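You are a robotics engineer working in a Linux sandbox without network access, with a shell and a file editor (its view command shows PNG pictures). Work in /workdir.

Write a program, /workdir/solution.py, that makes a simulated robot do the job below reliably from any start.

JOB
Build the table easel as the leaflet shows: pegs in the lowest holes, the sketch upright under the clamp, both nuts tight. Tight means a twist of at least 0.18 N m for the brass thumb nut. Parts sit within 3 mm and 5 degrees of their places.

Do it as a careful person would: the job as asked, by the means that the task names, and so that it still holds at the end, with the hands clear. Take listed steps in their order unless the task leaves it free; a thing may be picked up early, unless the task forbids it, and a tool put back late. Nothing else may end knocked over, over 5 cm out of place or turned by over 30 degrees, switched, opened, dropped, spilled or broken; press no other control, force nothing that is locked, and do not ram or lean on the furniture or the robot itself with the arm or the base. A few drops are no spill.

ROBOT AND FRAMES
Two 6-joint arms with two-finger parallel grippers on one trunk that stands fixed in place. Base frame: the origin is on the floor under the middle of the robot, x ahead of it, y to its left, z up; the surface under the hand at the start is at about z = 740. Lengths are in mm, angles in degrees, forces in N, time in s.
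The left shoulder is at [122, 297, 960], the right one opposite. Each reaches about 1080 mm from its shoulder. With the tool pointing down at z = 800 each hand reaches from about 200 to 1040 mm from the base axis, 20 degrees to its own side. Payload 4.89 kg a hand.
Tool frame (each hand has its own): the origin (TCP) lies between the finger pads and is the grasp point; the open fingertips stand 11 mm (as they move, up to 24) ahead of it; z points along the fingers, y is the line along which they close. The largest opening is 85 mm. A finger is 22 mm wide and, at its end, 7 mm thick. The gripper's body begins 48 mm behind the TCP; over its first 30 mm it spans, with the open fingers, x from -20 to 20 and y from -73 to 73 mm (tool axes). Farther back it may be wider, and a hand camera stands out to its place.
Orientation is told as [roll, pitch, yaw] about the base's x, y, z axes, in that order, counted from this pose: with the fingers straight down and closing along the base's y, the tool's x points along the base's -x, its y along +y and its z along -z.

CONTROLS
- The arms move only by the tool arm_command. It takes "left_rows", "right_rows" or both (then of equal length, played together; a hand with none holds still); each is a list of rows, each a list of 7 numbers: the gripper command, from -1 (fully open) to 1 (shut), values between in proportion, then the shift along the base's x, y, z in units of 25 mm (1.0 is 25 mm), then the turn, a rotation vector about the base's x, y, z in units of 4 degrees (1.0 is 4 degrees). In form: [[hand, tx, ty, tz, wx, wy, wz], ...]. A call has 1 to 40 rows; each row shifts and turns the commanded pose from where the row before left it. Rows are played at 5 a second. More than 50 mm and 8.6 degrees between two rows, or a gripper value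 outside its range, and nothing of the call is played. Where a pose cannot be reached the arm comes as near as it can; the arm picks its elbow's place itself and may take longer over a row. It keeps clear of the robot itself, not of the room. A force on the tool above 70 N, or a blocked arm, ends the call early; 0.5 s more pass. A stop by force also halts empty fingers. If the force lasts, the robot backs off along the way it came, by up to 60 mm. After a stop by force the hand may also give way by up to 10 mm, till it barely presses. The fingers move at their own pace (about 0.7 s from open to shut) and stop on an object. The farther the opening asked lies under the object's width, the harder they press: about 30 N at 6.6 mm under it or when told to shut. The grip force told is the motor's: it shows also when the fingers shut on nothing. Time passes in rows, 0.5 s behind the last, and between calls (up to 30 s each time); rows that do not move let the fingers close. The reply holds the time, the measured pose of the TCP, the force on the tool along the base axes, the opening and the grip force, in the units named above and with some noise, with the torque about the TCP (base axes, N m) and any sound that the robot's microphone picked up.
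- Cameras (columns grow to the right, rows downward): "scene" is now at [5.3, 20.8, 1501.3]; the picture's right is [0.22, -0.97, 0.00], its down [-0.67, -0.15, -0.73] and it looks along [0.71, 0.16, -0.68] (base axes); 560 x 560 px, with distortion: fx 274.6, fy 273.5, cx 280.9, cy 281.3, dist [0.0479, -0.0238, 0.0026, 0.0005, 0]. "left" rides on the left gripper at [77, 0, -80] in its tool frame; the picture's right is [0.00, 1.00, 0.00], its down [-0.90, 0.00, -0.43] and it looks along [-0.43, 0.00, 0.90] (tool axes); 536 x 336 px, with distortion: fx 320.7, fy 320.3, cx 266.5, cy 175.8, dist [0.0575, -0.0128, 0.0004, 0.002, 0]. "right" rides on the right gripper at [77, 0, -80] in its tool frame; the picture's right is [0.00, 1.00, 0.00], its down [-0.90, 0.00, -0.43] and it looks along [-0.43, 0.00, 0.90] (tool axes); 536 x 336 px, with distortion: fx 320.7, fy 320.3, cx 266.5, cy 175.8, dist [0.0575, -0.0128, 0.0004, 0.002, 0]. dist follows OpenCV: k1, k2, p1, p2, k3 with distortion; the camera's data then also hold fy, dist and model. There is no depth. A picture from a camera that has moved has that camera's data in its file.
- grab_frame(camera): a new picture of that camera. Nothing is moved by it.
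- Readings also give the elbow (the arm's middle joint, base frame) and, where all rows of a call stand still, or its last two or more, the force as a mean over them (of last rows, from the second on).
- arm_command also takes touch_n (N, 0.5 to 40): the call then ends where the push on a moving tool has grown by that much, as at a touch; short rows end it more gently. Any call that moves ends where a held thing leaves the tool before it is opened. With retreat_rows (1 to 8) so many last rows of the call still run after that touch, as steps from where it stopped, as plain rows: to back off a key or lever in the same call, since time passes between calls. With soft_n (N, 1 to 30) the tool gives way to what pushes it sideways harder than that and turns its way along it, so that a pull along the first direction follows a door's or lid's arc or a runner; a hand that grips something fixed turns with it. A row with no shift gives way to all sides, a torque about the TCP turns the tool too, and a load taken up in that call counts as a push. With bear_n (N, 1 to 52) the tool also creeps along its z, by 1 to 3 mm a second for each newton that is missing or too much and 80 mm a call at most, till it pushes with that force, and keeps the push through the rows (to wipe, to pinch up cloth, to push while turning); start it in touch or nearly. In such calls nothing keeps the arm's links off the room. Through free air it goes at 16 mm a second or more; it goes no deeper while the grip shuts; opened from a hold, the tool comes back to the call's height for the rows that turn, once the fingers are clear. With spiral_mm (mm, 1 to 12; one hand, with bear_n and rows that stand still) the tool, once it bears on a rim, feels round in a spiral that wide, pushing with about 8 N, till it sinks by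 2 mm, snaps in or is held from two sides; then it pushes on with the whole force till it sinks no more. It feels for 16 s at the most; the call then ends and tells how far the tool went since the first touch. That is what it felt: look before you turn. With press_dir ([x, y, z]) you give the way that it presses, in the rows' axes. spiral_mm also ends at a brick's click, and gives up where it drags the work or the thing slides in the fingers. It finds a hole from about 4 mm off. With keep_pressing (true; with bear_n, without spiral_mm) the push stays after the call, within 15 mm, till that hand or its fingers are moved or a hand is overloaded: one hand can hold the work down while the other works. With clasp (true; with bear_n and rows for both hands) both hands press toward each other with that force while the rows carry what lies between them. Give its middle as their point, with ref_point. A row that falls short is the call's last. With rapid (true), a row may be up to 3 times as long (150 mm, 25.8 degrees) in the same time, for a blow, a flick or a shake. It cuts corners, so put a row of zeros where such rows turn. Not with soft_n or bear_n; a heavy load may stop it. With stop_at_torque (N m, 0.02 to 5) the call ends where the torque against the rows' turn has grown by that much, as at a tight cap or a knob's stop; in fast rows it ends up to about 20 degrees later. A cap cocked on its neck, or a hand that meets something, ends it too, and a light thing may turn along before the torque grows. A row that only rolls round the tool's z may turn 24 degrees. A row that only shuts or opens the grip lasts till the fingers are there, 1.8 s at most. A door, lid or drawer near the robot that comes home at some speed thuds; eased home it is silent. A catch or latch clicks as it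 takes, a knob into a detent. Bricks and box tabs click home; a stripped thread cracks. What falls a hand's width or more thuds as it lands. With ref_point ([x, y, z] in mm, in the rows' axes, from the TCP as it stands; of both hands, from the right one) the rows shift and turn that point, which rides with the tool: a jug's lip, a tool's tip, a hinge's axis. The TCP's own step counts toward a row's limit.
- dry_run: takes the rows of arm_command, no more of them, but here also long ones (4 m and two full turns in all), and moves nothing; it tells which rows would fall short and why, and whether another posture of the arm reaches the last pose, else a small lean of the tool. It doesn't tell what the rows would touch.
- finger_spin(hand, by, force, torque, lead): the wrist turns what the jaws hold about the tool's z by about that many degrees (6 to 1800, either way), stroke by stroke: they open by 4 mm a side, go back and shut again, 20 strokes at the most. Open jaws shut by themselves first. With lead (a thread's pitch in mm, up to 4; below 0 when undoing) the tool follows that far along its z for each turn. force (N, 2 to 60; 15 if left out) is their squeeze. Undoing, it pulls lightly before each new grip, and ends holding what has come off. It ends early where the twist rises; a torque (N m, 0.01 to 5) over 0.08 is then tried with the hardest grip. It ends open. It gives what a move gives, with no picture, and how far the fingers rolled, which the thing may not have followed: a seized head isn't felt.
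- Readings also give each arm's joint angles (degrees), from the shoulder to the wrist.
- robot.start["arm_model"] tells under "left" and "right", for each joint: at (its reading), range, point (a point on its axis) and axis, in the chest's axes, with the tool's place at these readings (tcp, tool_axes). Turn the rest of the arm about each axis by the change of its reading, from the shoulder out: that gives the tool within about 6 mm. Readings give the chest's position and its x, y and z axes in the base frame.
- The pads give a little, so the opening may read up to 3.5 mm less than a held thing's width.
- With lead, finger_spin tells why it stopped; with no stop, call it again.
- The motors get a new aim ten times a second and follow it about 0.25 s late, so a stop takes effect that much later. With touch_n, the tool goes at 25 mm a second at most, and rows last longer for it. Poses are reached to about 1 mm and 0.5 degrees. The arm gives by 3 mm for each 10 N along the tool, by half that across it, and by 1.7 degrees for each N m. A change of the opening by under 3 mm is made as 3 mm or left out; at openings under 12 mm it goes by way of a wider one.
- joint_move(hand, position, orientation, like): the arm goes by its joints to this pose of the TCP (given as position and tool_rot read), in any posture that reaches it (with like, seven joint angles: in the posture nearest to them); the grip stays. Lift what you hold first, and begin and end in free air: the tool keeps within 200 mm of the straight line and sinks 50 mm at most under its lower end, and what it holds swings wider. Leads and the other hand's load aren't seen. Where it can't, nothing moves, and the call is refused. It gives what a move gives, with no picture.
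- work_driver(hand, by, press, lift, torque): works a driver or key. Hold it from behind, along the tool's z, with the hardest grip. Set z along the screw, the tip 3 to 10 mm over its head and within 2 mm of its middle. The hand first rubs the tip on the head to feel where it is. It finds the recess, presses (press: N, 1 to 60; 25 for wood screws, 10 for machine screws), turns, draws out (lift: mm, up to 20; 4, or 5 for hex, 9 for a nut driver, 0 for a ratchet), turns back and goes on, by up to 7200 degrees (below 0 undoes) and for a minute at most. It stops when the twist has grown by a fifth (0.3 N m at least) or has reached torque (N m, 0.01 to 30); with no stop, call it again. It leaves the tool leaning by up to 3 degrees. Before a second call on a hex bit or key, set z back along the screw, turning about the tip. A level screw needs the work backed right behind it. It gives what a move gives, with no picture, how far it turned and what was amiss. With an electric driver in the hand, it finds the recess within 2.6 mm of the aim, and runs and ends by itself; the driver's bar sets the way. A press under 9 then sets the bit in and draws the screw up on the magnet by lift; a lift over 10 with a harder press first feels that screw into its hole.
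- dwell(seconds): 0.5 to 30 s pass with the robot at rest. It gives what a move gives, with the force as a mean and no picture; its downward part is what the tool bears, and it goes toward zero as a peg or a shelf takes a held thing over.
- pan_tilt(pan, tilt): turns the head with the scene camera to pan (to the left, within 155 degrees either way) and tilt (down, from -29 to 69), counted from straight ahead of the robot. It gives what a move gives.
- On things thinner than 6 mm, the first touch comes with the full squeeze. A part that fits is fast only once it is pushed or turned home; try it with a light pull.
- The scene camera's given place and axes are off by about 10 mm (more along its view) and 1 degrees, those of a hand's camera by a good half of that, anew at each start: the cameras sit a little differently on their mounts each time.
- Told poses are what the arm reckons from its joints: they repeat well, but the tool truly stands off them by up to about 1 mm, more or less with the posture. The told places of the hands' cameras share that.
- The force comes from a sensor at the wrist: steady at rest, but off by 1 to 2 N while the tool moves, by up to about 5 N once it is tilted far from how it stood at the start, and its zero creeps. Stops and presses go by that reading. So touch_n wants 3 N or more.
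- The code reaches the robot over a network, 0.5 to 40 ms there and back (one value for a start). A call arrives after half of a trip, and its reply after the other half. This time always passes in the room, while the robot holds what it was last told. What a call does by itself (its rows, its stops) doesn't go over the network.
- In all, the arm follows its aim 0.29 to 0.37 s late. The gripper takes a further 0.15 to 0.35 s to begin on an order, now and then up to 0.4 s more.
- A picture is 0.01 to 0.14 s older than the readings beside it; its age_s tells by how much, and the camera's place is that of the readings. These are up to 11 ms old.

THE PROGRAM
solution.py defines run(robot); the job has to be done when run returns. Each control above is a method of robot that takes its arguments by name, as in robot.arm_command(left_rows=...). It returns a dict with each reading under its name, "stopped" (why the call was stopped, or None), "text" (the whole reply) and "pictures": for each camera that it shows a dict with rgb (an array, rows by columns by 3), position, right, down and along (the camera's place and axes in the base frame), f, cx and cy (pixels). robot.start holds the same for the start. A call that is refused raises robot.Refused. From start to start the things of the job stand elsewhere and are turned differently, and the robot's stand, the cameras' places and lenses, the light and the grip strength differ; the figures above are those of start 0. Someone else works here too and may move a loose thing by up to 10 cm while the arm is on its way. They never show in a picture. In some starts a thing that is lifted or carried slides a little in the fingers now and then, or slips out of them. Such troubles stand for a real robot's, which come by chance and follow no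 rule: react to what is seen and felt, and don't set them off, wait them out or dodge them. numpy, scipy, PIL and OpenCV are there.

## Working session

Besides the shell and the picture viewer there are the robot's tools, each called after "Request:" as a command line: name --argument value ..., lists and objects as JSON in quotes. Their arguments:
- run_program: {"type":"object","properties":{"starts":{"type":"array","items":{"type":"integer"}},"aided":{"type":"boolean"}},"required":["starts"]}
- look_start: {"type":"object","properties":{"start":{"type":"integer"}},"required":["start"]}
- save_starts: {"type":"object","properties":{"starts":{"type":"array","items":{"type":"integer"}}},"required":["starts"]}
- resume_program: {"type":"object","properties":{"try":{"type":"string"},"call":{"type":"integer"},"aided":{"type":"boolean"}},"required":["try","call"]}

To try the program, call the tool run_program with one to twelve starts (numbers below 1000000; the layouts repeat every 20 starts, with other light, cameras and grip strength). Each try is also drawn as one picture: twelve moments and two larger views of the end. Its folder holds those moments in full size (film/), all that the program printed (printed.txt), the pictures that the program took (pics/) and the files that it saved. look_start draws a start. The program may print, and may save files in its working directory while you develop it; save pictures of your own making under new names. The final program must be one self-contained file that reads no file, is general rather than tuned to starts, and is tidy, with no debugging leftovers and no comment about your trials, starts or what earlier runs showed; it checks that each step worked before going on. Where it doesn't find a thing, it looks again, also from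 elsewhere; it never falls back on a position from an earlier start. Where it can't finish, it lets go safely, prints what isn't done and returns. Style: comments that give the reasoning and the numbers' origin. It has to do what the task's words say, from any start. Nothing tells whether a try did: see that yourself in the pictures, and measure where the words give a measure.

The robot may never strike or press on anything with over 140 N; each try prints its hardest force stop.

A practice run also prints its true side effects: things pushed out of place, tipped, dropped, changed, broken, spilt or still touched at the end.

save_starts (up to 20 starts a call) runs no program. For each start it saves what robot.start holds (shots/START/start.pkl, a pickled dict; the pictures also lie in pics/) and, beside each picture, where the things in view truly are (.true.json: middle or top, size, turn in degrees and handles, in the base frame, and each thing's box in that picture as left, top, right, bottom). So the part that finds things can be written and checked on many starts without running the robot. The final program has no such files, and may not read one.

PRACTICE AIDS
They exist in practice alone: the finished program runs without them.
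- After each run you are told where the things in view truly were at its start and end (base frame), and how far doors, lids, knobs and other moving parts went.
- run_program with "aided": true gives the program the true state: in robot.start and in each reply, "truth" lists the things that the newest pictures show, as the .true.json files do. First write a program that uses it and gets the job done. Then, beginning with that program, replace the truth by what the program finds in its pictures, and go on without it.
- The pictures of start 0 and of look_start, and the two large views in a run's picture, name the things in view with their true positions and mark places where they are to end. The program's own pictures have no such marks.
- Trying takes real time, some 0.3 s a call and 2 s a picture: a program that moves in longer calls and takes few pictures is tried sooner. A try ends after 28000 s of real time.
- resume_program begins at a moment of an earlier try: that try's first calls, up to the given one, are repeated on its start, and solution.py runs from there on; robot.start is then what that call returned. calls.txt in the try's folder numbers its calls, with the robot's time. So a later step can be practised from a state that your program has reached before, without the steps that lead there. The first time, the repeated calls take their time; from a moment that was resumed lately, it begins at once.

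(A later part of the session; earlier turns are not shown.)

View /workdir/m0.png

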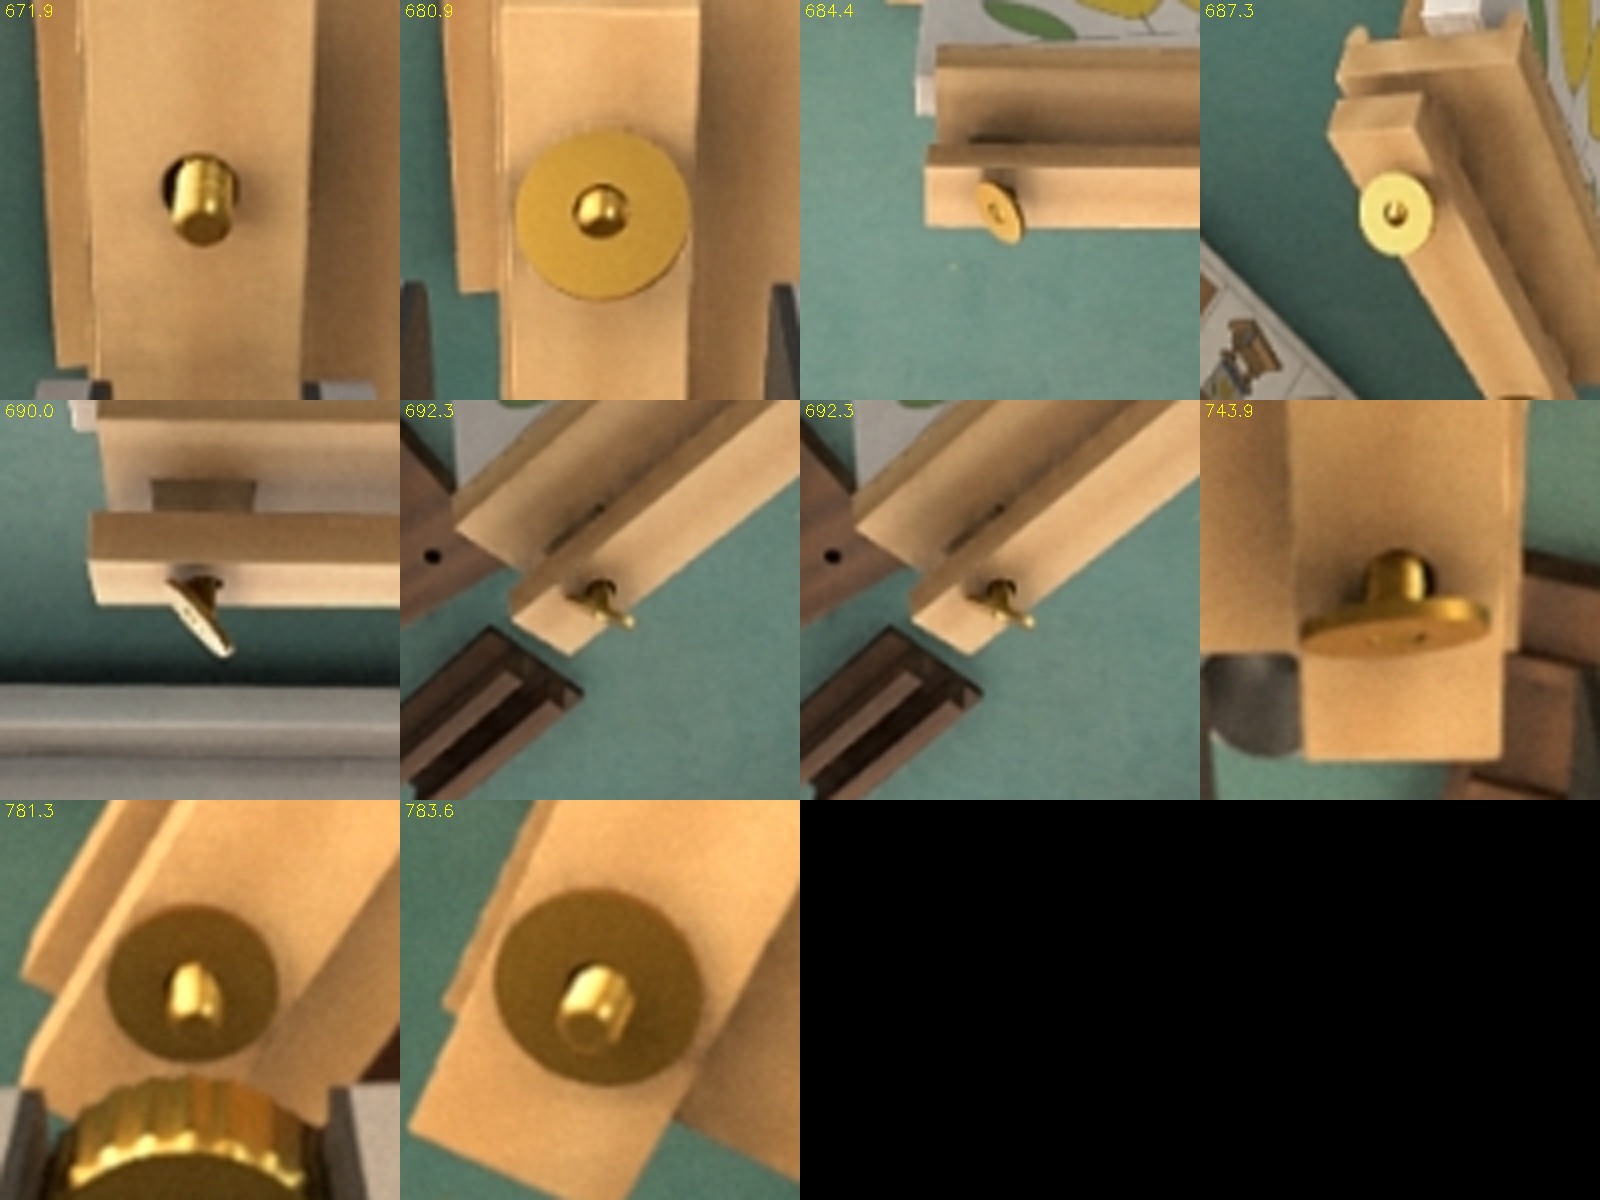

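```bash
cd /workdir/runs; python3 - <<'E'
import glob,re,collections
S=collections.defaultdict(list)
for d in sorted(glob.glob('03[569]_start*')):
    L=open(d+'/log.txt').read().split('\n'); cur=None; seq=[]
    for l in L:
        m=re.search(r'take (\w+) (\w+).*cost (\S+)',l)
        if m: cur=m[1]; cost=m[3]; seq=[]
        m=re.match(r'\s*[\d.]+\s+\[(.*?)\] \[(.*?)\]',l)
        if m: seq.append((float(m[1].split()[2]),float(m[2].split()[2])))
        if ' stuck ' in l: seq.append('S')
        m=re.search(r'result \[(.*?)\]',l)
        if m and seq:
            if cur in('washer','cup'): S[cur,cost].append('%s:%s%.1f/%.1f'%(d[-2:],'S'*seq.count('S'),[s for s in seq if s!='S'][-1][0],float(m[1].split()[2])))
            seq=[]
for k,v in sorted(S.items()): print(k,' '.join(v))
E
awk 'f||/take cup/{f=1;print}' 039_start91/log.txt | grep -v "seat \|found " | cut -c1-150 | sed -n 1,75p
```

```text
('cup', '5.0') 71:0.9/0.8 73:0.6/0.4 74:0.8/0.8 76:S0.7/0.3 77:0.7/0.4 80:0.8/0.1 81:0.3/0.3 82:1.0/0.5 83:0.3/-0.1 84:SS1.3/0.9 85:0.1/0.5 86:0.5/0.5 87:0.9/0.9 88:1.1/0.6 90:0.8/0.5 91:0.1/0.1 92:0.6/0.8 93:0.0/1.0 94:0.7/0.4 95:0.7/1.3 96:0.5/0.5
('washer', '0.0') 71:3.2/-0.8 73:4.2/0.6 74:4.1/-0.3 74:3.0/-0.9 75:3.8/-0.1 76:2.5/0.1 76:3.3/-0.4 77:2.7/-0.4 77:2.0/-0.2 79:SS2.2/1.0 80:3.2/-0.0 82:2.8/0.1 83:1.0/0.0 86:5.3/0.3 87:3.2/-0.1 87:3.0/1.0 88:2.4/0.5 90:7.0/3.0 91:2.5/-0.5 92:4.3/-0.3 92:3.6/0.1 93:2.1/0.1 94:3.4/-1.2 94:2.0/1.1 96:3.0/-0.1 96:3.3/-0.3
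('washer', '2.0') 71:3.0/-0.2 73:SSSSSS4.0/0.3 75:S3.8/0.0 78:3.3/-0.3 79:4.0/0.5 80:4.3/0.2 81:2.5/0.2 81:1.8/-1.4 82:S3.7/0.1 83:SS3.8/2.3 84:3.2/-1.4 84:2.1/-0.0 85:5.1/0.4 85:1.8/-0.7 86:4.5/0.6 88:5.0/1.2 89:0.7/-0.7 89:3.3/-0.8 90:3.4/0.6 91:4.2/0.4 93:3.6/0.3 95:2.8/-0.1 95:3.5/0.3
  90.7 take cup right merit -1.0 cost 0.0 opening 69
  94.9   arrived 0.42 0.40
  99.2   arrived 1.16 0.14
  99.2 sight cup [ 1.07 -1.15  1.04  0.   -0.   -0.01] 0.70
 102.3   down [0.   1.27 0.41 0.1  0.   0.09] [ 0.   0.5 -0.1] None 
 104.1   shut [0.   1.37 0.21 0.1  0.   0.09] 47.20 34.60 [0.02 0.44 0.1 ]
 109.5   arrived 0.99 0.36
 109.5   in hand [-0.47  0.   -0.06  0.01 -0.01 -0.  ] 0.74
 109.5   loose [-0.05 -0.93 -0.01] 0.86 0.85
 113.8    # right ['stopped in row 16 (right hand): TOUCH'] [-0.4  0.3 -0.7] 47.20
 113.8   set down [-0.13  0.77  1.28] [-0.7  0.6  0.3] stopped in row 16 (right hand): the force on the tool changed by as much as was asked; the comm
 117.1 take base left merit -4.6 cost 4.4 opening 60
 120.0   arrived 0.65 0.22
 124.5   arrived 0.32 0.54
 124.5 sight base [ 0.38 -0.17 -1.05  0.   -0.   -0.03] 0.96
 127.4   down [-0.6   0.23  0.01  0.22  0.2  -0.  ] [-0.5 -1.  -0.1] None 
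 129.3   shut [-0.67  0.15 -0.08  0.08  0.28  0.1 ] 38.00 34.70 [-0.47 -0.86  0.1 ]
 132.6    # left ['heard: thud', 'stopped in row 5 (left hand): the held thing left the tool'] [-0.4 -1.3 -6.9] 38.00
 132.6 TROUBLE the base has slipped out of the fingers 
 154.1   arrived 0.30 0.25
 168.1 == checkpoint 100
 168.1   spot [595.  70.] 0 0 67.53 cup
 168.1   spot [595. 100.] -10 0 96.12 nut
 168.1   spot [605. 100.] 10 0 54.98 cup
 168.1   spot [565. 110.] 0 0 46.46 cup
 168.1   spot [615. 100.] -30 0 46.58 washer
 168.1 take base left merit -3.4 cost 2.2 opening 60
 201.4   arrived 1.69 0.45
 205.8   arrived 0.66 0.15
 205.8 sight base [ 0.06  0.09 -1.05  0.   -0.    0.07] 0.98
 209.0   down [-0.23  0.18 -0.31 -0.    0.02 -0.02] [-0.4 -0.5  0.1] None 
 211.5   shut [-0.19 -0.01 -0.47 -0.07  0.    0.07] 38.00 34.80 [-0.28 -0.74  0.37]
 217.8   arrived 0.46 0.44
 217.8   in hand [ 0.07 -0.11 -0.14  0.01 -0.04  0.02] 0.81
 222.3    # left ['stopped in row 20 (left hand): TOUCH'] [-0.4  0.4 -5.8] 38.00
 222.3   set down [ 0.34  0.81 -0.37] [ 0.1 -0.2 -4.8] stopped in row 20 (left hand): the force on the tool changed by as much as was asked; the comma
 225.6 == checkpoint 1
 238.9   pads 0.98
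 238.9 measure left 5 0.98 [ 2.21 -0.42  5.15 -0.36  0.08  0.11] [565.67 110.77 739.13] -90.01
 243.0   arrived 1.36 0.37
 257.0   pads 0.95
 257.0 measure right 5 0.98 [-1.09  2.98  4.82 -0.18  0.25 -0.26] [565.5  110.23 740.02] -89.97
 257.0 == checkpoint 2
 257.0 == checkpoint 3
 257.0 take upright left merit 0.0 cost 0.0 opening 44
 266.1   arrived 1.22 0.32
 269.9   arrived 1.01 0.27
 269.9 sight upright [ 0.51 -0.66  0.05  0.    0.   -0.04] 0.95
 272.9   down [-0.85 -0.24 -0.18  0.21 -0.1   0.23] [ 0.5 -1.3  1.2] None 
 274.7   shut [-0.86 -0.14 -0.2   0.21 -0.1   0.23] 22.00 34.60 [ 0.46 -1.23  1.22]
 281.5   arrived 0.56 0.15
 281.5   in hand [ 0.78  0.08 -0.    0.    0.    0.04] 0.78
 281.5   loose [1.   0.96 0.02] 0.89 0.86
 281.5   easel [-0.47  0.13 -0.61 -0.    0.   -0.02] 0.97
 281.5   mate [-0.01  0.02 -0.06  0.21 -0.07  0.03] 0.97 top [-0.  0.  0.]
 283.1   in hand [ 0.8   0.08 -0.01  0.    0.    0.03] 0.78
 283.1   loose [1.22 2.   0.02] 0.82 0.78
 283.1   mate [ 0.12 -0.19 -0.26 -0.01 -0.04  0.05] 0.97 top [-0.  0. -0.]
 287.6      [-0.1   0.65 38.13 -0.11  0.24 -0.06] [0. 0. 0.] [0. 0. 0.] 22.00
 288.4      [-0.01  0.28 37.17 -0.21  0.24 -0.06] [-0.19  0.66  2.52] [-0.14 -0.07  0.02] 22.00
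 289.2      [-0.02  0.28 37.17 -0.21  0.15 -0.09] [0.02 1.55 6.93] [-0.1  -0.1   0.02] 22.00
 290.1      [-0.05  0.26 36.54 -0.51  0.07 -0.03] [ 0.   -2.51  4.11] [-0.1  -0.08 -0.03] 22.00
 290.9      [-0.04 -0.47 28.55 -0.41  0.15 -0.09] [ 0.3  -0.62  0.52] [-0.17 -0.07  0.03] 22.00
 292.1      [-0.26 -0.49 19.93 -0.31  0.15 -0.09] [ 0.5  -0.58  0.71] [-0.1   0.01  0.  ] 22.00
 293.2      [-0.27  0.9  11.26 -0.11  0.15 -0.09] [0.81 2.03 2.27] [-0.47  0.03 -0.04] 22.00
 294.4      [-0.39  1.1   2.79 -0.11  0.15 -0.09] [0.52 4.03 4.35] [-0.49 -0.13  0.16] 22.00
 295.3      [ 0.05  0.85  1.47 -0.91 -0.29  0.48] [2.01 0.61 5.68] [-0.2   0.32 -0.13] 22.00
 296.1      [-0.03  0.85  1.46 -1.01 -0.18  0.61] [ 0.33  1.88 11.55] [-0.18 -0.03  0.06] 22.00
 300.0   result [0.13 0.06 0.93 0.43 0.08 0.02] 0.92 [0.92, 0.92, 0.33]
 300.0 == checkpoint 4
 300.0 take upright left merit -0.2 cost 0.0 opening 44
 304.8   arrived 1.13 0.31
 304.8 sight upright [ 0.42 -0.08 -0.13 -0.   -0.    0.09] 0.95
 307.9   down [ 0.4  -0.05  0.14  0.08  0.1   0.09] [-0.3  0.5  1.2] None 
 309.5   shut [ 0.46 -0.85  0.22  0.08  0.1   0.09] 22.00 35.10 [0.21 0.84 1.38]
```

```bash
cd /workdir/runs; awk 'f||/checkpoint 15/{f=1;print}' 039_start91/log.txt | grep -v "seat \|found \|arrived" | cut -c1-140 | sed -n 1,62p; ls 039_start91 | grep cup | tr '\n' ' '
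```

```text
1098.5 == checkpoint 15
1098.5 take cup right merit -5.3 cost 5.0 opening 69
1102.8 sight cup [ 0.27 -0.26  0.94  0.   -0.   -0.01] 0.84
1105.9   down [0.19 0.07 1.17 0.22 0.1  0.08] [0.6 0.6 0. ] None 
1108.4   shut [ 0.11 -0.33  0.88  0.02  0.    0.08] 47.20 34.40 [0.33 0.56 0.07]
1112.7   in hand [-0.65 -0.12 -0.11 -0.01 -0.   -0.  ] 0.66
1112.7   loose [-0.79 -0.31 -1.12] 0.90 0.89
1112.7   SLID
1112.7   easel [ 1.67 -1.38  0.44 -0.   -0.    0.01] 0.65
1112.7   mate [-0.22  0.09  0.65 -0.12  0.1  -0.05] 0.75 top [-0. -0.  0.]
1119.0      [-0.31 -0.43 12.95 -0.08  0.23 -0.03] [0. 0. 0.] [0. 0. 0.] 46.80
1119.8      [-0.12 -0.31 10.55 -0.08  0.23 -0.03] [-0.36 -0.03 -0.2 ] [-0.01 -0.09  0.  ] 46.80
1120.7      [ 0.39  0.03  7.55  0.02  0.23 -0.1 ] [-0.07  0.5  -0.1 ] [ 0.06 -0.19 -0.  ] 46.80
1121.5      [ 0.42  0.04  7.26 -0.18  0.13 -0.05] [-1.13  0.06  3.7 ] [-0.01 -0.19 -0.01] 46.80
1122.3      [ 0.62 -0.02  7.23 -0.08 -0.77 -0.12] [0.54 1.66 8.6 ] [-0.15 -0.05  0.  ] 46.80
1123.2      [ 1.22  0.22  6.68 -1.05 -1.27 -0.07] [ 1.42  0.61 13.4 ] [-0.14  0.16  0.02] 46.80
1123.2   stuck 0 0 6.68
1128.2      [ 0.02  0.13  9.67  0.31 -0.07 -0.03] [0. 0. 0.] [0. 0. 0.] 46.80
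1129.0      [ 0.46  0.38  7.87  0.31 -0.17  0.07] [0.82 1.49 1.7 ] [-0.2  -0.12 -0.01] 46.80
1129.8      [ 0.95  0.09  7.28  0.11 -0.17  0.02] [-1.05  0.83  6.59] [-0.31 -0.16  0.01] 46.40
1130.7      [ 1.13  0.1   6.71 -1.15 -0.57  0.11] [0.31 0.42 8.9 ] [-0.34 -0.    0.02] 46.40
1131.5      [ 1.86 -0.23  6.35 -2.02 -0.78  0.29] [-0.97  1.26 14.29] [-0.42 -0.05  0.05] 46.80
1131.5   stuck 1.90 0.00 6.35
1136.5      [-0.33  0.14  8.86  0.21  0.13  0.35] [0. 0. 0.] [0. 0. 0.] 46.40
1137.4      [-0.32  0.07  7.16  0.11  0.13  0.32] [-0.32 -0.16  0.2 ] [ 0.03 -0.09 -0.01] 46.40
1138.2      [-0.21  0.09  7.07  0.02  0.03  0.3 ] [-1.31 -0.06  4.5 ] [-0.08 -0.12 -0.02] 46.40
1139.0      [-0.02  0.26  6.72 -0.47 -0.67  0.28] [-4.09  0.35 10.19] [-0.14 -0.21 -0.  ] 46.80
1139.0   stuck -1.90 0.00 6.72
1143.0      [ 0.03  0.08  9.56 -0.08  0.03  0.28] [0. 0. 0.] [0. 0. 0.] 46.40
1143.8      [0.02 0.23 7.55 0.02 0.13 0.3 ] [-0.77  1.69 -0.01] [-0.05  0.02  0.  ] 46.40
1144.7      [ 0.01 -0.04  6.67  0.02 -0.07  0.3 ] [0.59 0.48 5.  ] [0.04 0.14 0.02] 46.40
1145.5      [0.2  0.33 6.55 0.31 0.13 0.37] [-1.58 -1.73  8.7 ] [0.14 0.07 0.05] 46.40
1146.4      [ 0.98 -0.21  5.64  1.18  0.43  0.28] [-1.38 -1.15 12.2 ] [0.18 0.04 0.13] 46.40
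1146.4   stuck 0.95 1.65 5.64
1151.3      [0.08 0.48 8.99 0.4  0.23 0.49] [0. 0. 0.] [0. 0. 0.] 46.40
1152.2      [0.07 0.68 8.1  0.31 0.13 0.47] [-0.85  1.17  4.39] [-0.13  0.06 -0.04] 46.40
1153.1      [0.05 0.81 6.9  0.02 0.13 0.1 ] [-0.89  0.52  8.4 ] [-0.06  0.09 -0.01] 46.40
1154.0      [ 0.15  0.93  6.51 -0.37 -0.07  0.4 ] [-2.5  -0.07 12.09] [-0.07 -0.05 -0.03] 46.40
1154.0   stuck -0.95 -1.65 6.51
1159.0      [-0.12  1.07  9.88  0.21 -0.17 -0.05] [0. 0. 0.] [0. 0. 0.] 46.40
1159.8      [-0.08  1.    9.78  0.31 -0.17 -0.03] [-1.31 -0.86  4.8 ] [ 0.13 -0.02  0.03] 46.40
1160.6      [ 0.4   0.93  9.6   0.5  -0.37 -0.08] [-1.77 -1.85 11.1 ] [0.24 0.01 0.05] 46.40
1160.6   stuck -0.95 1.65 9.60
1165.6      [-0.38 -0.41 12.9   0.02 -0.17 -0.1 ] [0. 0. 0.] [0. 0. 0.] 46.40
1166.5      [-0.32 -0.33 10.7   0.02 -0.17 -0.1 ] [0.5  0.29 0.3 ] [-0.06  0.12 -0.01] 46.40
1167.3      [-0.22 -0.22 10.5  -0.08 -0.17 -0.12] [0.02 0.69 4.9 ] [-0.15  0.14 -0.02] 46.40
1168.1      [-0.06 -0.12 10.31 -0.18 -0.27 -0.15] [-1.11  0.75  9.09] [-0.24  0.14 -0.04] 46.40
1168.1   stuck 0.95 -1.65 10.31
1169.0 TROUBLE the cup sticks 10 mm short of its place 
1172.8   in hand [0.23 0.37 0.01 0.01 0.   0.  ] 0.48
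1172.8   loose [ 1.89 -1.26  3.33] 0.72 0.68
1172.8   SLID
1180.3    # right ['stopped in row 33 (right hand): TOUCH'] [ 0.6  0.9 -0.7] 46.40
1180.3   set down [ 0.11  0.42 -1.82] [0.5 0.8 1.1] stopped in row 33 (right hand): the force on the tool changed by as much as was asked; t
1238.6   hunt cup 0.88 [ 568.63 -298.2   764.48] 5
1238.6     close 0.88 [ 568.62 -298.08  765.31] tilt 0.00
1238.6 == checkpoint 115
1238.6 take cup right merit -5.3 cost 5.0 opening 69
1248.3 sight cup [-0.2  -0.14  0.12  0.   -0.   -0.  ] 0.82
1251.2   down [ 0.53 -0.2   0.47 -0.09  0.3   0.05] [1.1 0.6 0.6] None 
1253.1   shut [ 0.48 -0.1   0.28 -0.09  0.1   0.05] 46.40 34.90 [0.88 0.44 0.28]
1257.4   in hand [-0.53 -0.04 -0.2  -0.   -0.02 -0.  ] 0.93
s002_sight_cup.jpg s058_sight_cup.jpg s059_line_cup.jpg s061_hunt_cup.jpg s062_sight_cup.jpg s063_line_cup.jpg s065_hunt_cup.jpg s066_sight_cup.jpg s067_line_cup.jpg s069_hunt_cup.jpg s070_sight_cup.jpg s072_hunt_cup.jpg s073_sight_cup.jpg s074_line_cup.jpg s075_done_cup.jpg 
```

```bash
cd /workdir/runs; awk 'f||/checkpoint 115/{f=1;print}' 039_start91/log.txt | grep -v "seat \|found \|arrived" | cut -c1-125 | awk '!/^ *[0-9.]+ +\[/ || ++k%3==0' | sed -n 5,200p | grep -n "" | awk 'NR<12||/stuck|in hand|easel|mate|TROUBLE|SLID|result|take/' | cut -d: -f2- | head -60; cd ../dev; python3 -c "
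from mont import mont
d='/workdir/runs/039_start91/'
mont([d+f for f in ['s059_line_cup.jpg','s063_line_cup.jpg','s074_line_cup.jpg','s075_done_cup.jpg']],'/workdir/m0.png',2,0.9)"
```

```text
1253.1   shut [ 0.48 -0.1   0.28 -0.09  0.1   0.05] 46.40 34.90 [0.88 0.44 0.28]
1257.4   in hand [-0.53 -0.04 -0.2  -0.   -0.02 -0.  ] 0.93
1257.4   easel [ 1.25 -0.01  0.62 -0.   -0.   -0.02] 0.72
1257.4   mate [-0.15  0.06  0.4  -0.04  0.09 -0.03] 0.75 top [0. 0. 0.]
1264.8      [-0.49  0.32  8.57  0.03 -0.27 -0.14] [-0.04  0.13 -0.6 ] [-0.04 -0.04  0.01] 46.40
1267.6      [ 1.05  0.33  5.64 -1.71  0.33 -0.19] [0.69 0.31 9.5 ] [-0.19  0.21  0.02] 46.40
1267.6   stuck 0 0 5.64
1274.2      [ 0.85  0.57  6.88 -0.16 -0.47 -0.09] [-0.6   0.45  8.4 ] [-0.13  0.11 -0.  ] 46.40
1275.1   stuck 1.90 0.00 6.56
1280.9      [-0.02 -0.2   8.65  0.03  0.03 -0.14] [-1.77 -0.27  2.99] [ 0.08 -0.03  0.05] 46.40
1282.7   stuck -1.90 0.00 7.23
1291.2   stuck 0.95 1.65 6.20
1298.7   stuck -0.95 -1.65 6.52
1305.4   stuck -0.95 1.65 10.11
1313.7   stuck 0.95 -1.65 9.38
1314.7 TROUBLE the cup sticks 9 mm short of its place 
1318.5   in hand [-1.48  0.19 -0.02  0.    0.    0.  ] 0.42
1318.5   SLID
1387.3 take cup right merit -5.3 cost 5.0 opening 69
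1406.0   in hand [ 0.37  0.01 -0.07  0.   -0.02  0.  ] 0.91
1406.0   easel [ 1.32 -0.28  1.   -0.    0.   -0.1 ] 0.74
1406.0   mate [-0.2   0.06  0.52 -0.    0.12 -0.02] 0.77 top [0. 0. 0.]
1415.1   stuck 0 0 6.38
1422.8   stuck 1.90 0.00 6.15
1430.3   stuck -1.90 0.00 6.21
1437.6   stuck 0.95 1.65 5.47
1445.3   stuck -0.95 -1.65 6.40
1449.7   stuck -0.95 1.65 5.74
1457.4   stuck 0.95 -1.65 6.36
1458.2 TROUBLE the cup sticks 6 mm short of its place 
1462.2   in hand [ 1.39  0.12  0.05 -0.   -0.    0.  ] 0.61
1462.2   SLID
1531.5 take cup right merit -5.2 cost 5.0 opening 69
1547.7 TROUBLE the cup has slipped out of the fingers 
1605.6 take cup right merit -5.2 cost 5.0 opening 69
1624.3   in hand [-0.35 -0.05 -0.3  -0.01 -0.03 -0.  ] 0.89
1624.3   easel [ 1.48 -0.39  0.75 -0.    0.    0.07] 0.70
1624.3   mate [-0.23  0.09  0.61 -0.05  0.16 -0.04] 0.75 top [-0.  0.  0.]
1637.8   result [-0.1   0.32  0.13  0.04 -0.37 -0.  ] 0.84 [0.84, 0.83, 0.32]
```

View /workdir/m0.png

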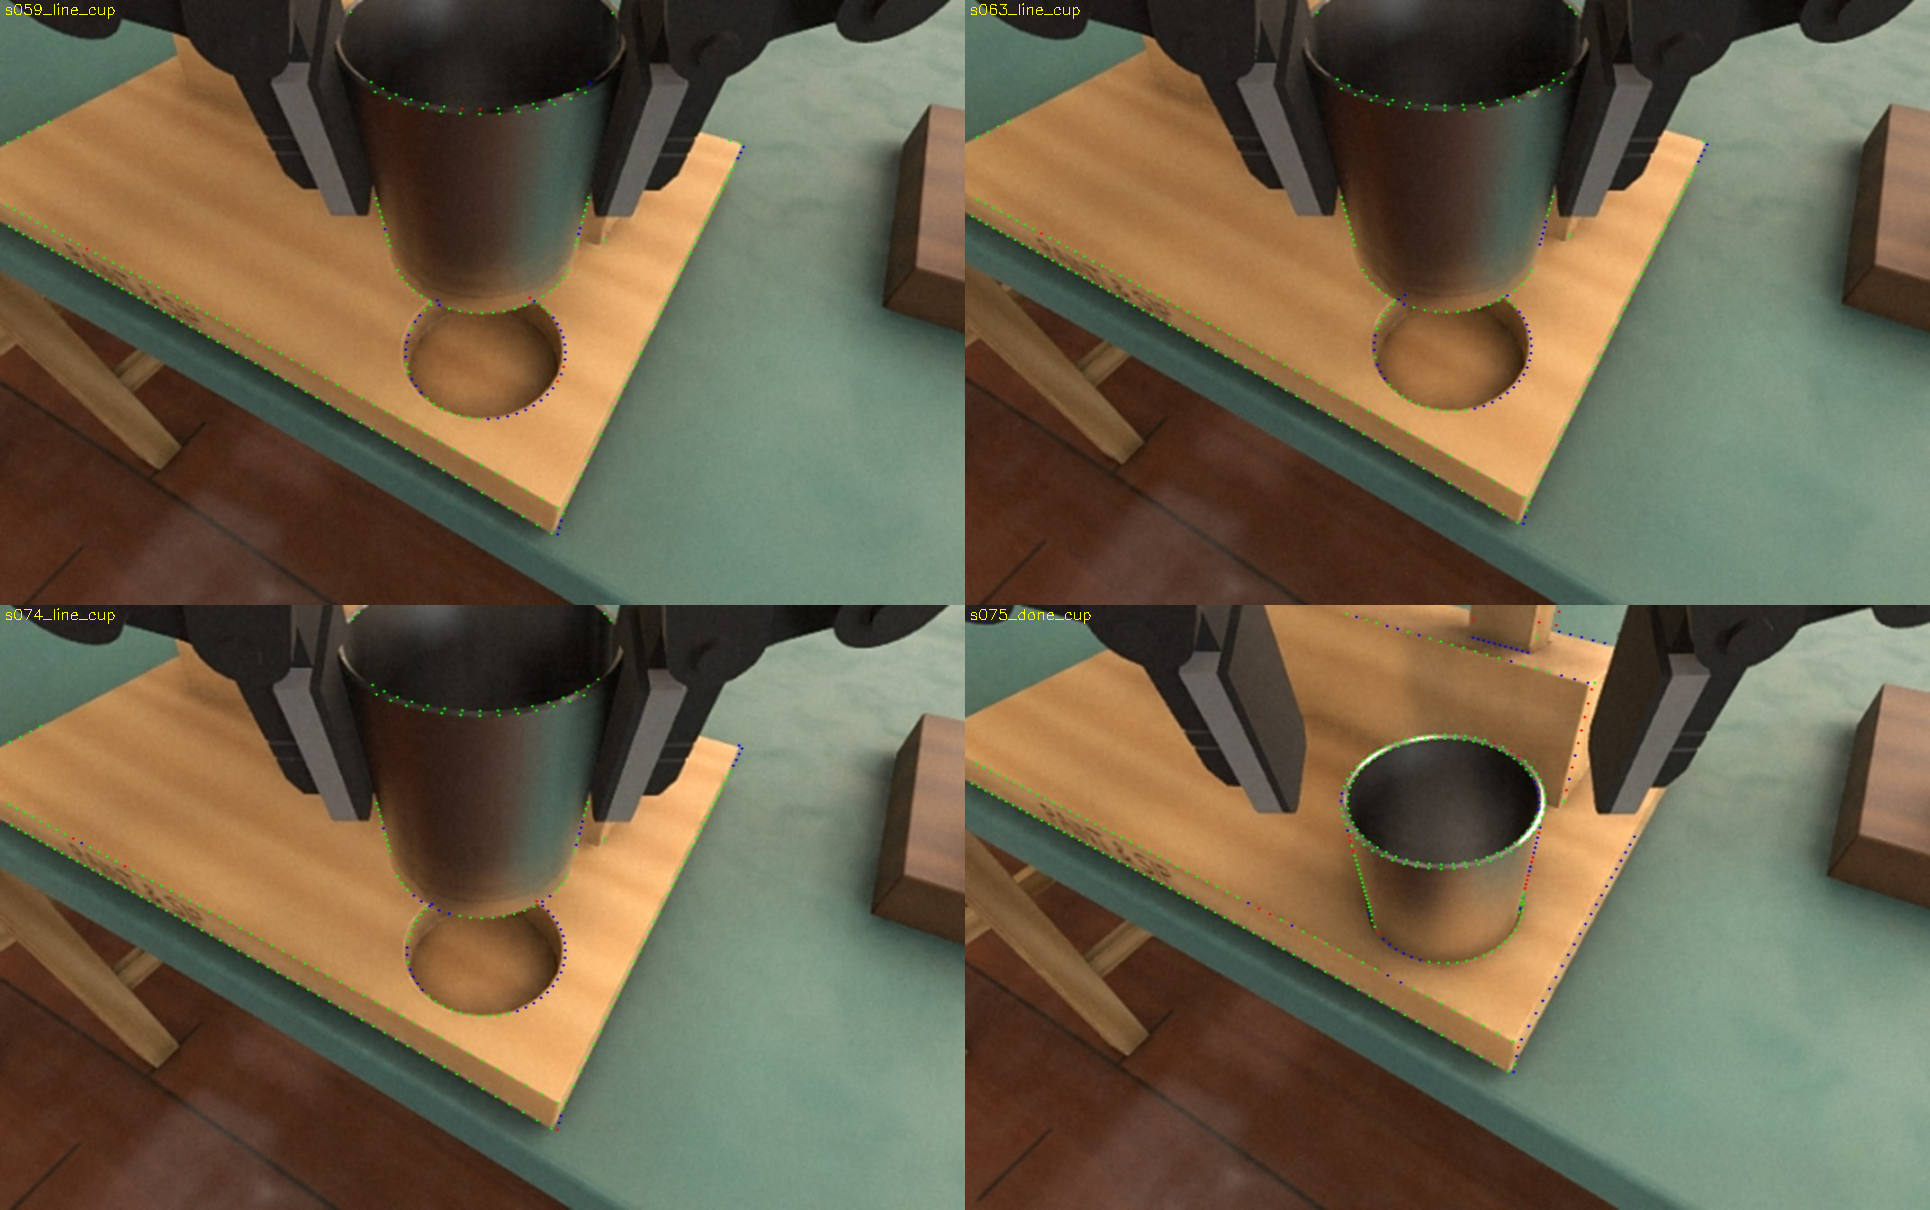

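```bash
cd /workdir/runs; python3 - <<'E'
import glob,re,collections
for d in sorted(glob.glob('03[569]_start*')):
    L=open(d+'/log.txt').read().split('\n'); cur=None; seq=[]
    for l in L:
        m=re.search(r'take (\w+) (\w+).*cost (\S+)',l)
        if m: cur=m[1]; seq=[]; side=m[2][0]
        m=re.match(r'\s*[\d.]+\s+\[(.*?)\] \[(.*?)\] \[(.*?)\]',l)
        if m and cur=='cup':
            p=[float(x) for x in m[1].split()]; f=[float(x) for x in m[2].split()]
            if p[2]<9 or f[2]>2: seq.append('%.1f:%.0f'%(p[2],f[2]))
        if cur=='cup' and (' stuck ' in l or ' result ' in l) and seq:
            if d[-2:]!='91' or 'result' in l: print(d[-2:],side,' '.join(seq),'STUCK' if 'stuck' in l else '')
            seq=[]
E
```

```text
71 r 7.6:-0 5.6:0 3.5:0 0.9:2 0.9:7 
73 r 7.7:0 5.5:0 3.3:1 0.8:1 0.6:8 
74 r 5.8:0 3.4:0 1.4:-0 0.8:5 
76 r 7.9:0 7.5:4 7.4:9 STUCK
76 r 7.0:-2 5.0:-1 2.6:0 1.1:2 0.7:7 
77 r 8.2:0 5.2:0 3.3:1 0.8:2 0.7:8 
80 l 8.6:0 5.3:0 2.9:-0 1.0:-0 0.8:4 0.8:10 
81 r 8.1:0 5.4:1 3.1:1 0.7:-0 0.2:6 0.3:12 
82 r 8.4:-1 6.0:0 2.7:-0 1.1:1 1.0:8 
83 r 8.2:-0 5.9:1 2.4:0 0.5:-0 0.4:5 0.3:9 
84 r 8.0:-0 7.9:4 7.4:10 STUCK
84 r 8.9:1 7.8:5 7.5:11 STUCK
84 r 8.7:2 5.3:1 2.9:1 1.3:2 1.3:8 
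85 r 8.2:0 5.7:0 3.1:-0 1.1:0 0.1:5 
86 r 8.2:0 5.1:0 2.7:0 0.6:0 0.5:7 
87 r 8.0:-0 4.8:-0 2.6:-0 1.0:1 0.9:7 
88 r 8.3:1 5.1:-0 2.9:0 1.2:3 1.1:7 
90 r 7.8:0 6.7:3 6.5:8 5.2:11 STUCK
90 r 8.3:0 7.0:1 6.9:6 6.3:12 STUCK
90 r 9.0:0 7.1:1 6.0:5 5.9:10 STUCK
90 r 8.8:0 7.1:2 6.3:6 6.1:11 STUCK
90 r 8.1:3 6.3:4 6.2:8 6.2:15 STUCK
90 r 7.8:0 6.2:4 6.0:9 STUCK
90 r 8.0:3 6.6:5 6.6:11 STUCK
90 r 8.1:-0 5.8:0 2.6:1 0.9:2 0.8:7 
91 r 8.9:0 6.1:1 2.8:1 0.8:-0 0.1:5 0.1:10 
92 r 7.9:0 5.9:0 2.9:0 0.9:0 0.7:5 0.6:12 
93 r 8.4:0 6.4:-0 2.8:-0 0.8:-0 0.3:3 0.0:9 
94 r 8.5:0 5.4:0 3.2:1 0.9:1 0.7:8 
95 r 7.8:0 5.8:0 2.9:0 0.8:1 0.7:7 
96 r 7.7:-0 5.5:-1 3.1:-0 0.7:0 0.5:7 
```

```bash
cd /workdir/dev; cat > t_cup.py <<'E'
from vw import *
from t_hand import find
from mont import mont
ims=[]
for r,tm in (('039_start91',1112.7),('039_start91',1624.3)):
    W,a,v=load(None,find(r,tm))
    ims.append(zoom(v,[],apply(W.base.pose@RECESS,(0,0,-4)),half=60,s=6))
    print(inv(W.base.pose)@a.pose)
    goal=W.base.pose@STEPS[-1][1]
    h=a.load.held
    T=a.pose.copy(); T[:3,3]+=goal[:3,3]-(a.pose@h)[:3,3]
    for dz in (7,0):
        P=moved(T,(0,0,dz)); b=a.balls(P,47,a.posture(P)[1])
        for t in W.built():
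            gp=Obstacles(t.solids(),[],0).gaps(b); i=gp.argmin()
            if gp[i]<25: print(dz,t.kind,gp[i].round(1),apply(inv(P),b[i,:3]),b[i,3])
mont(ims,'/workdir/m0.png',2,1)
E
python3 t_cup.py
```

```text
[[  0.48  -0.87  -0.13  84.72]
 [ -0.84  -0.5    0.22 -54.31]
 [ -0.26   0.    -0.97  97.46]
 [  0.     0.     0.     1.  ]]
7 base 11.5 [  7.5  -27.    17.84] 3.5
0 base 4.5 [  7.5  -27.    17.84] 3.5
[[  0.48  -0.87  -0.13  85.25]
 [ -0.84  -0.5    0.22 -55.17]
 [ -0.26   0.    -0.97  98.82]
 [  0.     0.     0.     1.  ]]
7 base 12.3 [  7.5  -27.    17.84] 3.5
0 base 5.3 [  7.5  -27.    17.84] 3.5
```

View /workdir/m0.png

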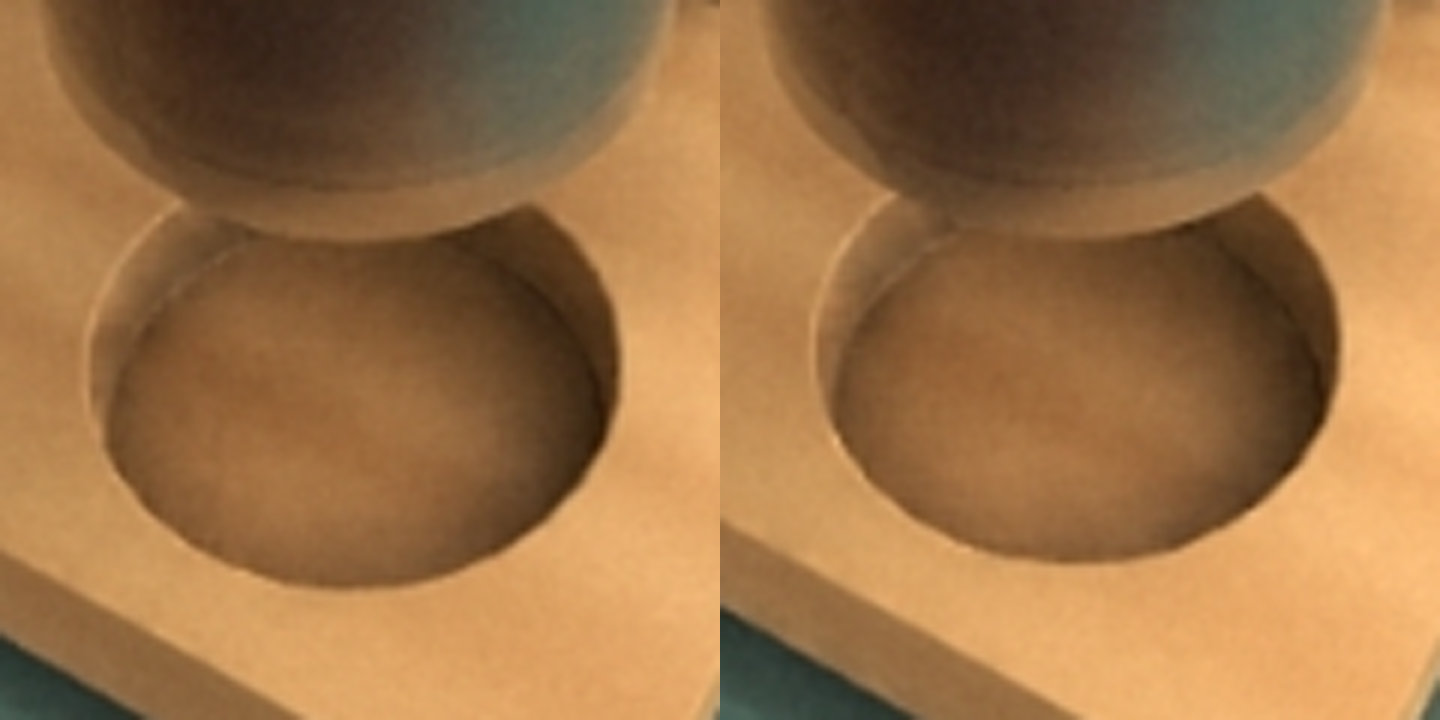

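```bash
cd /workdir/dev; cat ed.py; cat > e40.py <<'E'
from ed import *
# --- route: the margin grows away from the ends
sub('p6_room.py','''    def room_along(self, arm, poses, obstacles, width=None, load=None, close=False, enough=-np.inf):
        """The least clearance along the poses; -inf where the arm cannot follow them.
        load: points that ride along, in the tool frame. close: the fingertips are meant to
        come near and their place is well known, so their clearance counts four times."""
        least, last = np.inf, None
        for T in poses:
            posture = arm.posture(T)
            if posture is None or arm.slack(posture[0]) < 3:
                return -np.inf
            if last is not None and np.abs(posture[0] - last).max() > 60:     # across a joint's stop
                return -np.inf
            last = posture[0]
            balls = arm.balls(T, max(arm.width, arm.opening) if width is None else width, posture[1])
            if load is not None:
                balls = np.vstack([balls, np.c_[apply(T, load), np.zeros(len(load))]])
            least = min(least, (obstacles.gaps(balls) * np.where(close & (balls[:, 3] < 9), 4, 1)).min())
            if least < enough:
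                break
        return least
''','''    def clearances(self, arm, poses, obstacles, width=None, load=None, close=False):
        """Yields the clearance at each pose; -inf where the arm cannot follow.
        load: points that ride along, in the tool frame. close: the fingertips are meant to
        come near and their place is well known, so their clearance counts four times."""
        last = None
        for T in poses:
            posture = arm.posture(T)
            # A jump of 60 degrees between neighbouring poses means a way across a joint's stop.
            if posture is None or arm.slack(posture[0]) < 3 or (last is not None and np.abs(posture[0] - last).max() > 60):
                yield -np.inf
                return
            last = posture[0]
            balls = arm.balls(T, max(arm.width, arm.opening) if width is None else width, posture[1])
            if load is not None:
                balls = np.vstack([balls, np.c_[apply(T, load), np.zeros(len(load))]])
            yield (obstacles.gaps(balls) * np.where(close & (balls[:, 3] < 9), 4, 1)).min()

    def room_along(self, *way, enough=-np.inf, **options):
        """The least of the clearances, or the first that is not enough."""
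        least = np.inf
        for room in self.clearances(*way, **options):
            least = min(least, room)
            if least < enough:
                break
        return least
''')
between('p6_room.py','        def leg(A, B, margin):','        return None\n\n    def guard_allows','''        def need(T, margin, gain):
            """25 mm is kept in the open. At an end and straight above it, nearly what the end
            itself has will do; any way aside has to gain room as it goes."""
            return min(margin, *(room - 2 + gain * np.hypot(*(T - end)[:2, 3]) for end, room in zip((start, goal), ends)))

        def leg(A, B, *rule):
            key = A.tobytes(), B.tobytes(), rule
            if key not in legs:
                legs[key] = [] if np.allclose(A, B) else None
                for spin in (0, 1, -1) if legs[key] is None else ():
                    poses = [A] + between(A, B, 20, 6, spin)
                    if all(room >= need(T, *rule) for T, room in zip(poses, self.clearances(arm, poses, obstacles, load=load))):
                        legs[key] = between(A, B, 40, 8, spin)
                        break
            return legs[key]

        for rule in ((25, 0.25), (10, 0.05)):
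            log("  route", rule) if rule[0] < 25 else 0  #DEV
            for way in ways:
                poses = []
                for A, B in zip(way, way[1:]):
                    part = leg(A, B, *rule)
                    if part is None:
                        break
                    poses += part + part[-1:]       # a row's rest keeps the corner from being cut
                else:
                    return poses or [goal]
''')
sub('p6_room.py','''        self.place = None       # its pose in the base's frame once it is built in
''','''        self.place = None       # its pose in the base's frame once it is built in
        self.turned = 0         # of a nut: how far it is screwed on, in degrees
''')
sub('p9_job.py','''        views = []
        with self.minding([Thing("unknown"''','''        views = []
        for arm in self.arms:
            self.park(arm)
        with self.minding([Thing("unknown"''')
# --- the washer shows the stud
between('p9_job.py','''            move, edges = fit(views, [mate], pivot, sigma, self.solids([mate, thing]), (10, 5, 2.5))''','''            mate.pose = move @ mate.pose''','''            move, edges = fit(views, [mate], pivot, sigma, self.solids([mate, thing]), (10, 5, 2.5))
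            if thing.kind == "nut":
                # A stud is hard to see against its washer, but the washer's rim shows where it
                # is. The washer lies back by its 0.3 mm of play, unless it hangs on the thread.
                washer = Thing("washer", moved(mate.pose @ inv(mate.place) @ place @ shift(0, 0, -2), 0.3 * self.base.pose[:3, 1]))
                both = fit(views, [mate, washer], pivot, sigma, self.solids([mate, thing, *self.built(["washer"])]), (14, 8, 4, 2.5))
                log("  stud alone", edges, "with washer", both[1])  #DEV
                move, edges = both if both[1] > min(edges, 0.55) else (move, edges)
''')
E
grep -n "def between" -A8 ed.py
```

```text
def sub(f,old,new):
    s=open(f).read(); assert s.count(old)==1,(f,old,s.count(old)); open(f,'w').write(s.replace(old,new))
def between(f,a,b,new):
    s=open(f).read(); i=s.index(a); j=s.index(b,i) if b else len(s); open(f,'w').write(s[:i]+new+s[j:])
3:def between(f,a,b,new):
4-    s=open(f).read(); i=s.index(a); j=s.index(b,i) if b else len(s); open(f,'w').write(s[:i]+new+s[j:])
```

```bash
cd /workdir/dev; cat >> e40.py <<'E'
sub('p9_job.py','''        errors cancel, and return the pose that the load is to end in."""''','''        errors cancel. Returns the pose that the load is to end in, and how well a mate is seen."""''')
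sub('p9_job.py','''        return one @ twist(untwist(inv(one) @ two) / 2)
''','''        return one @ twist(untwist(inv(one) @ two) / 2), edges
''')
sub('p9_job.py','''        goal = self.line_up(arm, place, views)
        arm.way_out = station()''','''        goal, edges = self.line_up(arm, place, views)
        arm.way_out = station()''')
sub('p9_job.py','''                goal = self.line_up(arm, place, views)
        if any(fitting.looks[-1][:2]):''','''                goal, edges = self.line_up(arm, place, views)
        # Other parts show by their depth that they are on their mates. A nut goes 1 mm deep only.
        if thing.kind == "nut" and edges < 0.45:
            raise Trouble("the stud is not seen well enough")
        if any(fitting.looks[-1][:2]):''')
between('p9_job.py','    def screw(self, arm, goal):','    # -- After a mishap','''    def screw(self, arm):
        """The nut is tightened to 0.28 N m, which leaves the sensor's 0.03 N m of noise three
        times over the 0.18 asked for. Returns whether that twist was reached with the nut down.
        The stud's pitch is 1 mm, so that takes six turns. They tell the nut's height better
        than the hand's own, which strays by 3 mm over the strokes."""
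        nut = arm.load

        def spin(by, torque):
            reply = arm.read(arm.robot.finger_spin(hand=arm.side, by=by, force=20, torque=torque, lead=float(np.sign(by))))
            arm.aim = arm.pose
            nut.turned += reply["fingers rolled"]
            log("    spin", by, nut.turned, arm.width, arm.force, arm.torque)  #DEV
            if arm.width < arm.hold.grip.width - 3.5:
                arm.lost, nut.turned = True, 0
                raise Trouble("the nut has fallen off its stud")
            return "rose to the torque asked" in str(reply["stopped"])

        for _ in range(5):
            if spin(1800, 0.28):
                if nut.turned > 5 * 360:
                    return True
                # A nut that binds high on its stud sits askew; half a turn back frees it.
                if spin(-180, 0.6) or spin(1800, 0.28):
                    break
        return False

''')
sub('p9_job.py','''    def finish(self, arm, goal, fitting):''','''    def finish(self, arm, goal, fitting):''')
sub('p9_job.py','self.screw(arm, goal)','self.screw(arm)')
sub('p9_job.py','''            # A washer that hangs on its stud's thread is run down by the nut.
            home = tight and proud < {"peg": 1.5, "washer": np.inf}.get(thing.kind, 2.5)''','''            # A washer that hangs on its stud's thread is run down by the nut, whose turns are counted.
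            home = tight and proud < {"peg": 1.5, "washer": np.inf, "nut": np.inf}.get(thing.kind, 2.5)''')
sub('p9_job.py','''            elif not arm.line(thing.pose @ tool, 5, touch_n=6):
                arm.jaws(0)''','''            # The hand stays turned as it is: after screwing, its joint may be at a stop.
            elif not arm.line(moved(arm.aim, (thing.pose @ tool - arm.aim)[:3, 3]), 5, touch_n=6):
                arm.jaws(0)''')
sub('p9_job.py','''"washer": Fitting([10], 5.3, 3,''','''"washer": Fitting([10], 3.7, 3,''')
E
python3 e40.py && python3 t_89c.py | tail -2 && python3 build.py && cat build.py | head -40; cat z_torque.py
```

```text
ends [-12, 252]
[((631, -187, 873), 78), ((631, -187, 905), 109), ((631, -187, 938), 136), ((631, -187, 970), 160), ((631, -187, 970), 160), ((627, -150, 981), 137), ((623, -113, 993), 122), ((619, -76, 1004), 106), ((616, -39, 1015), 76), ((612, -2, 1026), 52), ((608, 34, 1037), 45), ((604, 70, 1048), 46), ((600, 107, 1060), 50), ((596, 144, 1071), 56), ((593, 181, 1082), 60), ((589, 218, 1093), 73), ((585, 255, 1104), 97), ((581, 292, 1116), 115), ((577, 329, 1127), 141), ((573, 366, 1138), 172), ((570, 403, 1149), 206), ((566, 440, 1160), 242), ((562, 477, 1171), 278), ((558, 514, 1183), 315), ((558, 514, 1183), 315)]
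2210 lines
# build.py [final] [strict] [stop=N] [resume=TRY:STEP] [extra files]
import sys,glob,pickle,base64
src=''.join(open(p).read() for p in sorted(glob.glob('/workdir/dev/p[0-9]*_*.py')))
args=sys.argv[1:]; kv=dict(a.split('=') for a in args if '=' in a)
if 'final' in args: src=''.join(l for l in src.splitlines(True) if not l.rstrip().endswith('#DEV'))
else:
    res=None
    if 'resume' in kv:
        t,k=kv['resume'].split(':'); raw=open(f'/workdir/runs/{t}/state_{int(k):02d}.pkl','rb').read(); res=base64.b64encode(raw).decode()
        tm=pickle.loads(raw)['time']; calls=[l.split() for l in open(f'/workdir/runs/{t}/calls.txt')]
        print('resume at call',[c for c in calls if abs(float(c[1])-tm)<.16],tm)
    src+='\n\n'+open('/workdir/dev/x_dev.py').read()+f'\nSTRICT={"strict" in args}\nSTOP={kv.get("stop",99)}\nRESUME={res!r}\n'
    for e in args:
        if e.endswith('.py'): src+='\n\n'+open('/workdir/dev/'+e).read()
open('/workdir/solution.py','w').write(src)
print(len(src.splitlines()),'lines')
_screw=Job.screw
def screw(self,arm,goal):
    ok=_screw(self,arm,goal)
    arm.jaws(0); arm.line(arm.aim,rest=3); t0=arm.torque@arm.pose[:3,2]; p0=arm.pose
    for i in range(10):
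        arm.play([arm.aim@rz(.6)]*4); t=arm.torque@arm.pose[:3,2]-t0
        log('TORQUE',untwist(inv(p0)@arm.pose)[5],t)
        if abs(t)>.5: break
    arm.line(p0,rest=2)
    for i in range(10):
        arm.play([arm.aim@rz(-.6)]*4); t=arm.torque@arm.pose[:3,2]-t0
        log('TORQUE back',untwist(inv(p0)@arm.pose)[5],t)
    return ok
Job.screw=screw
```

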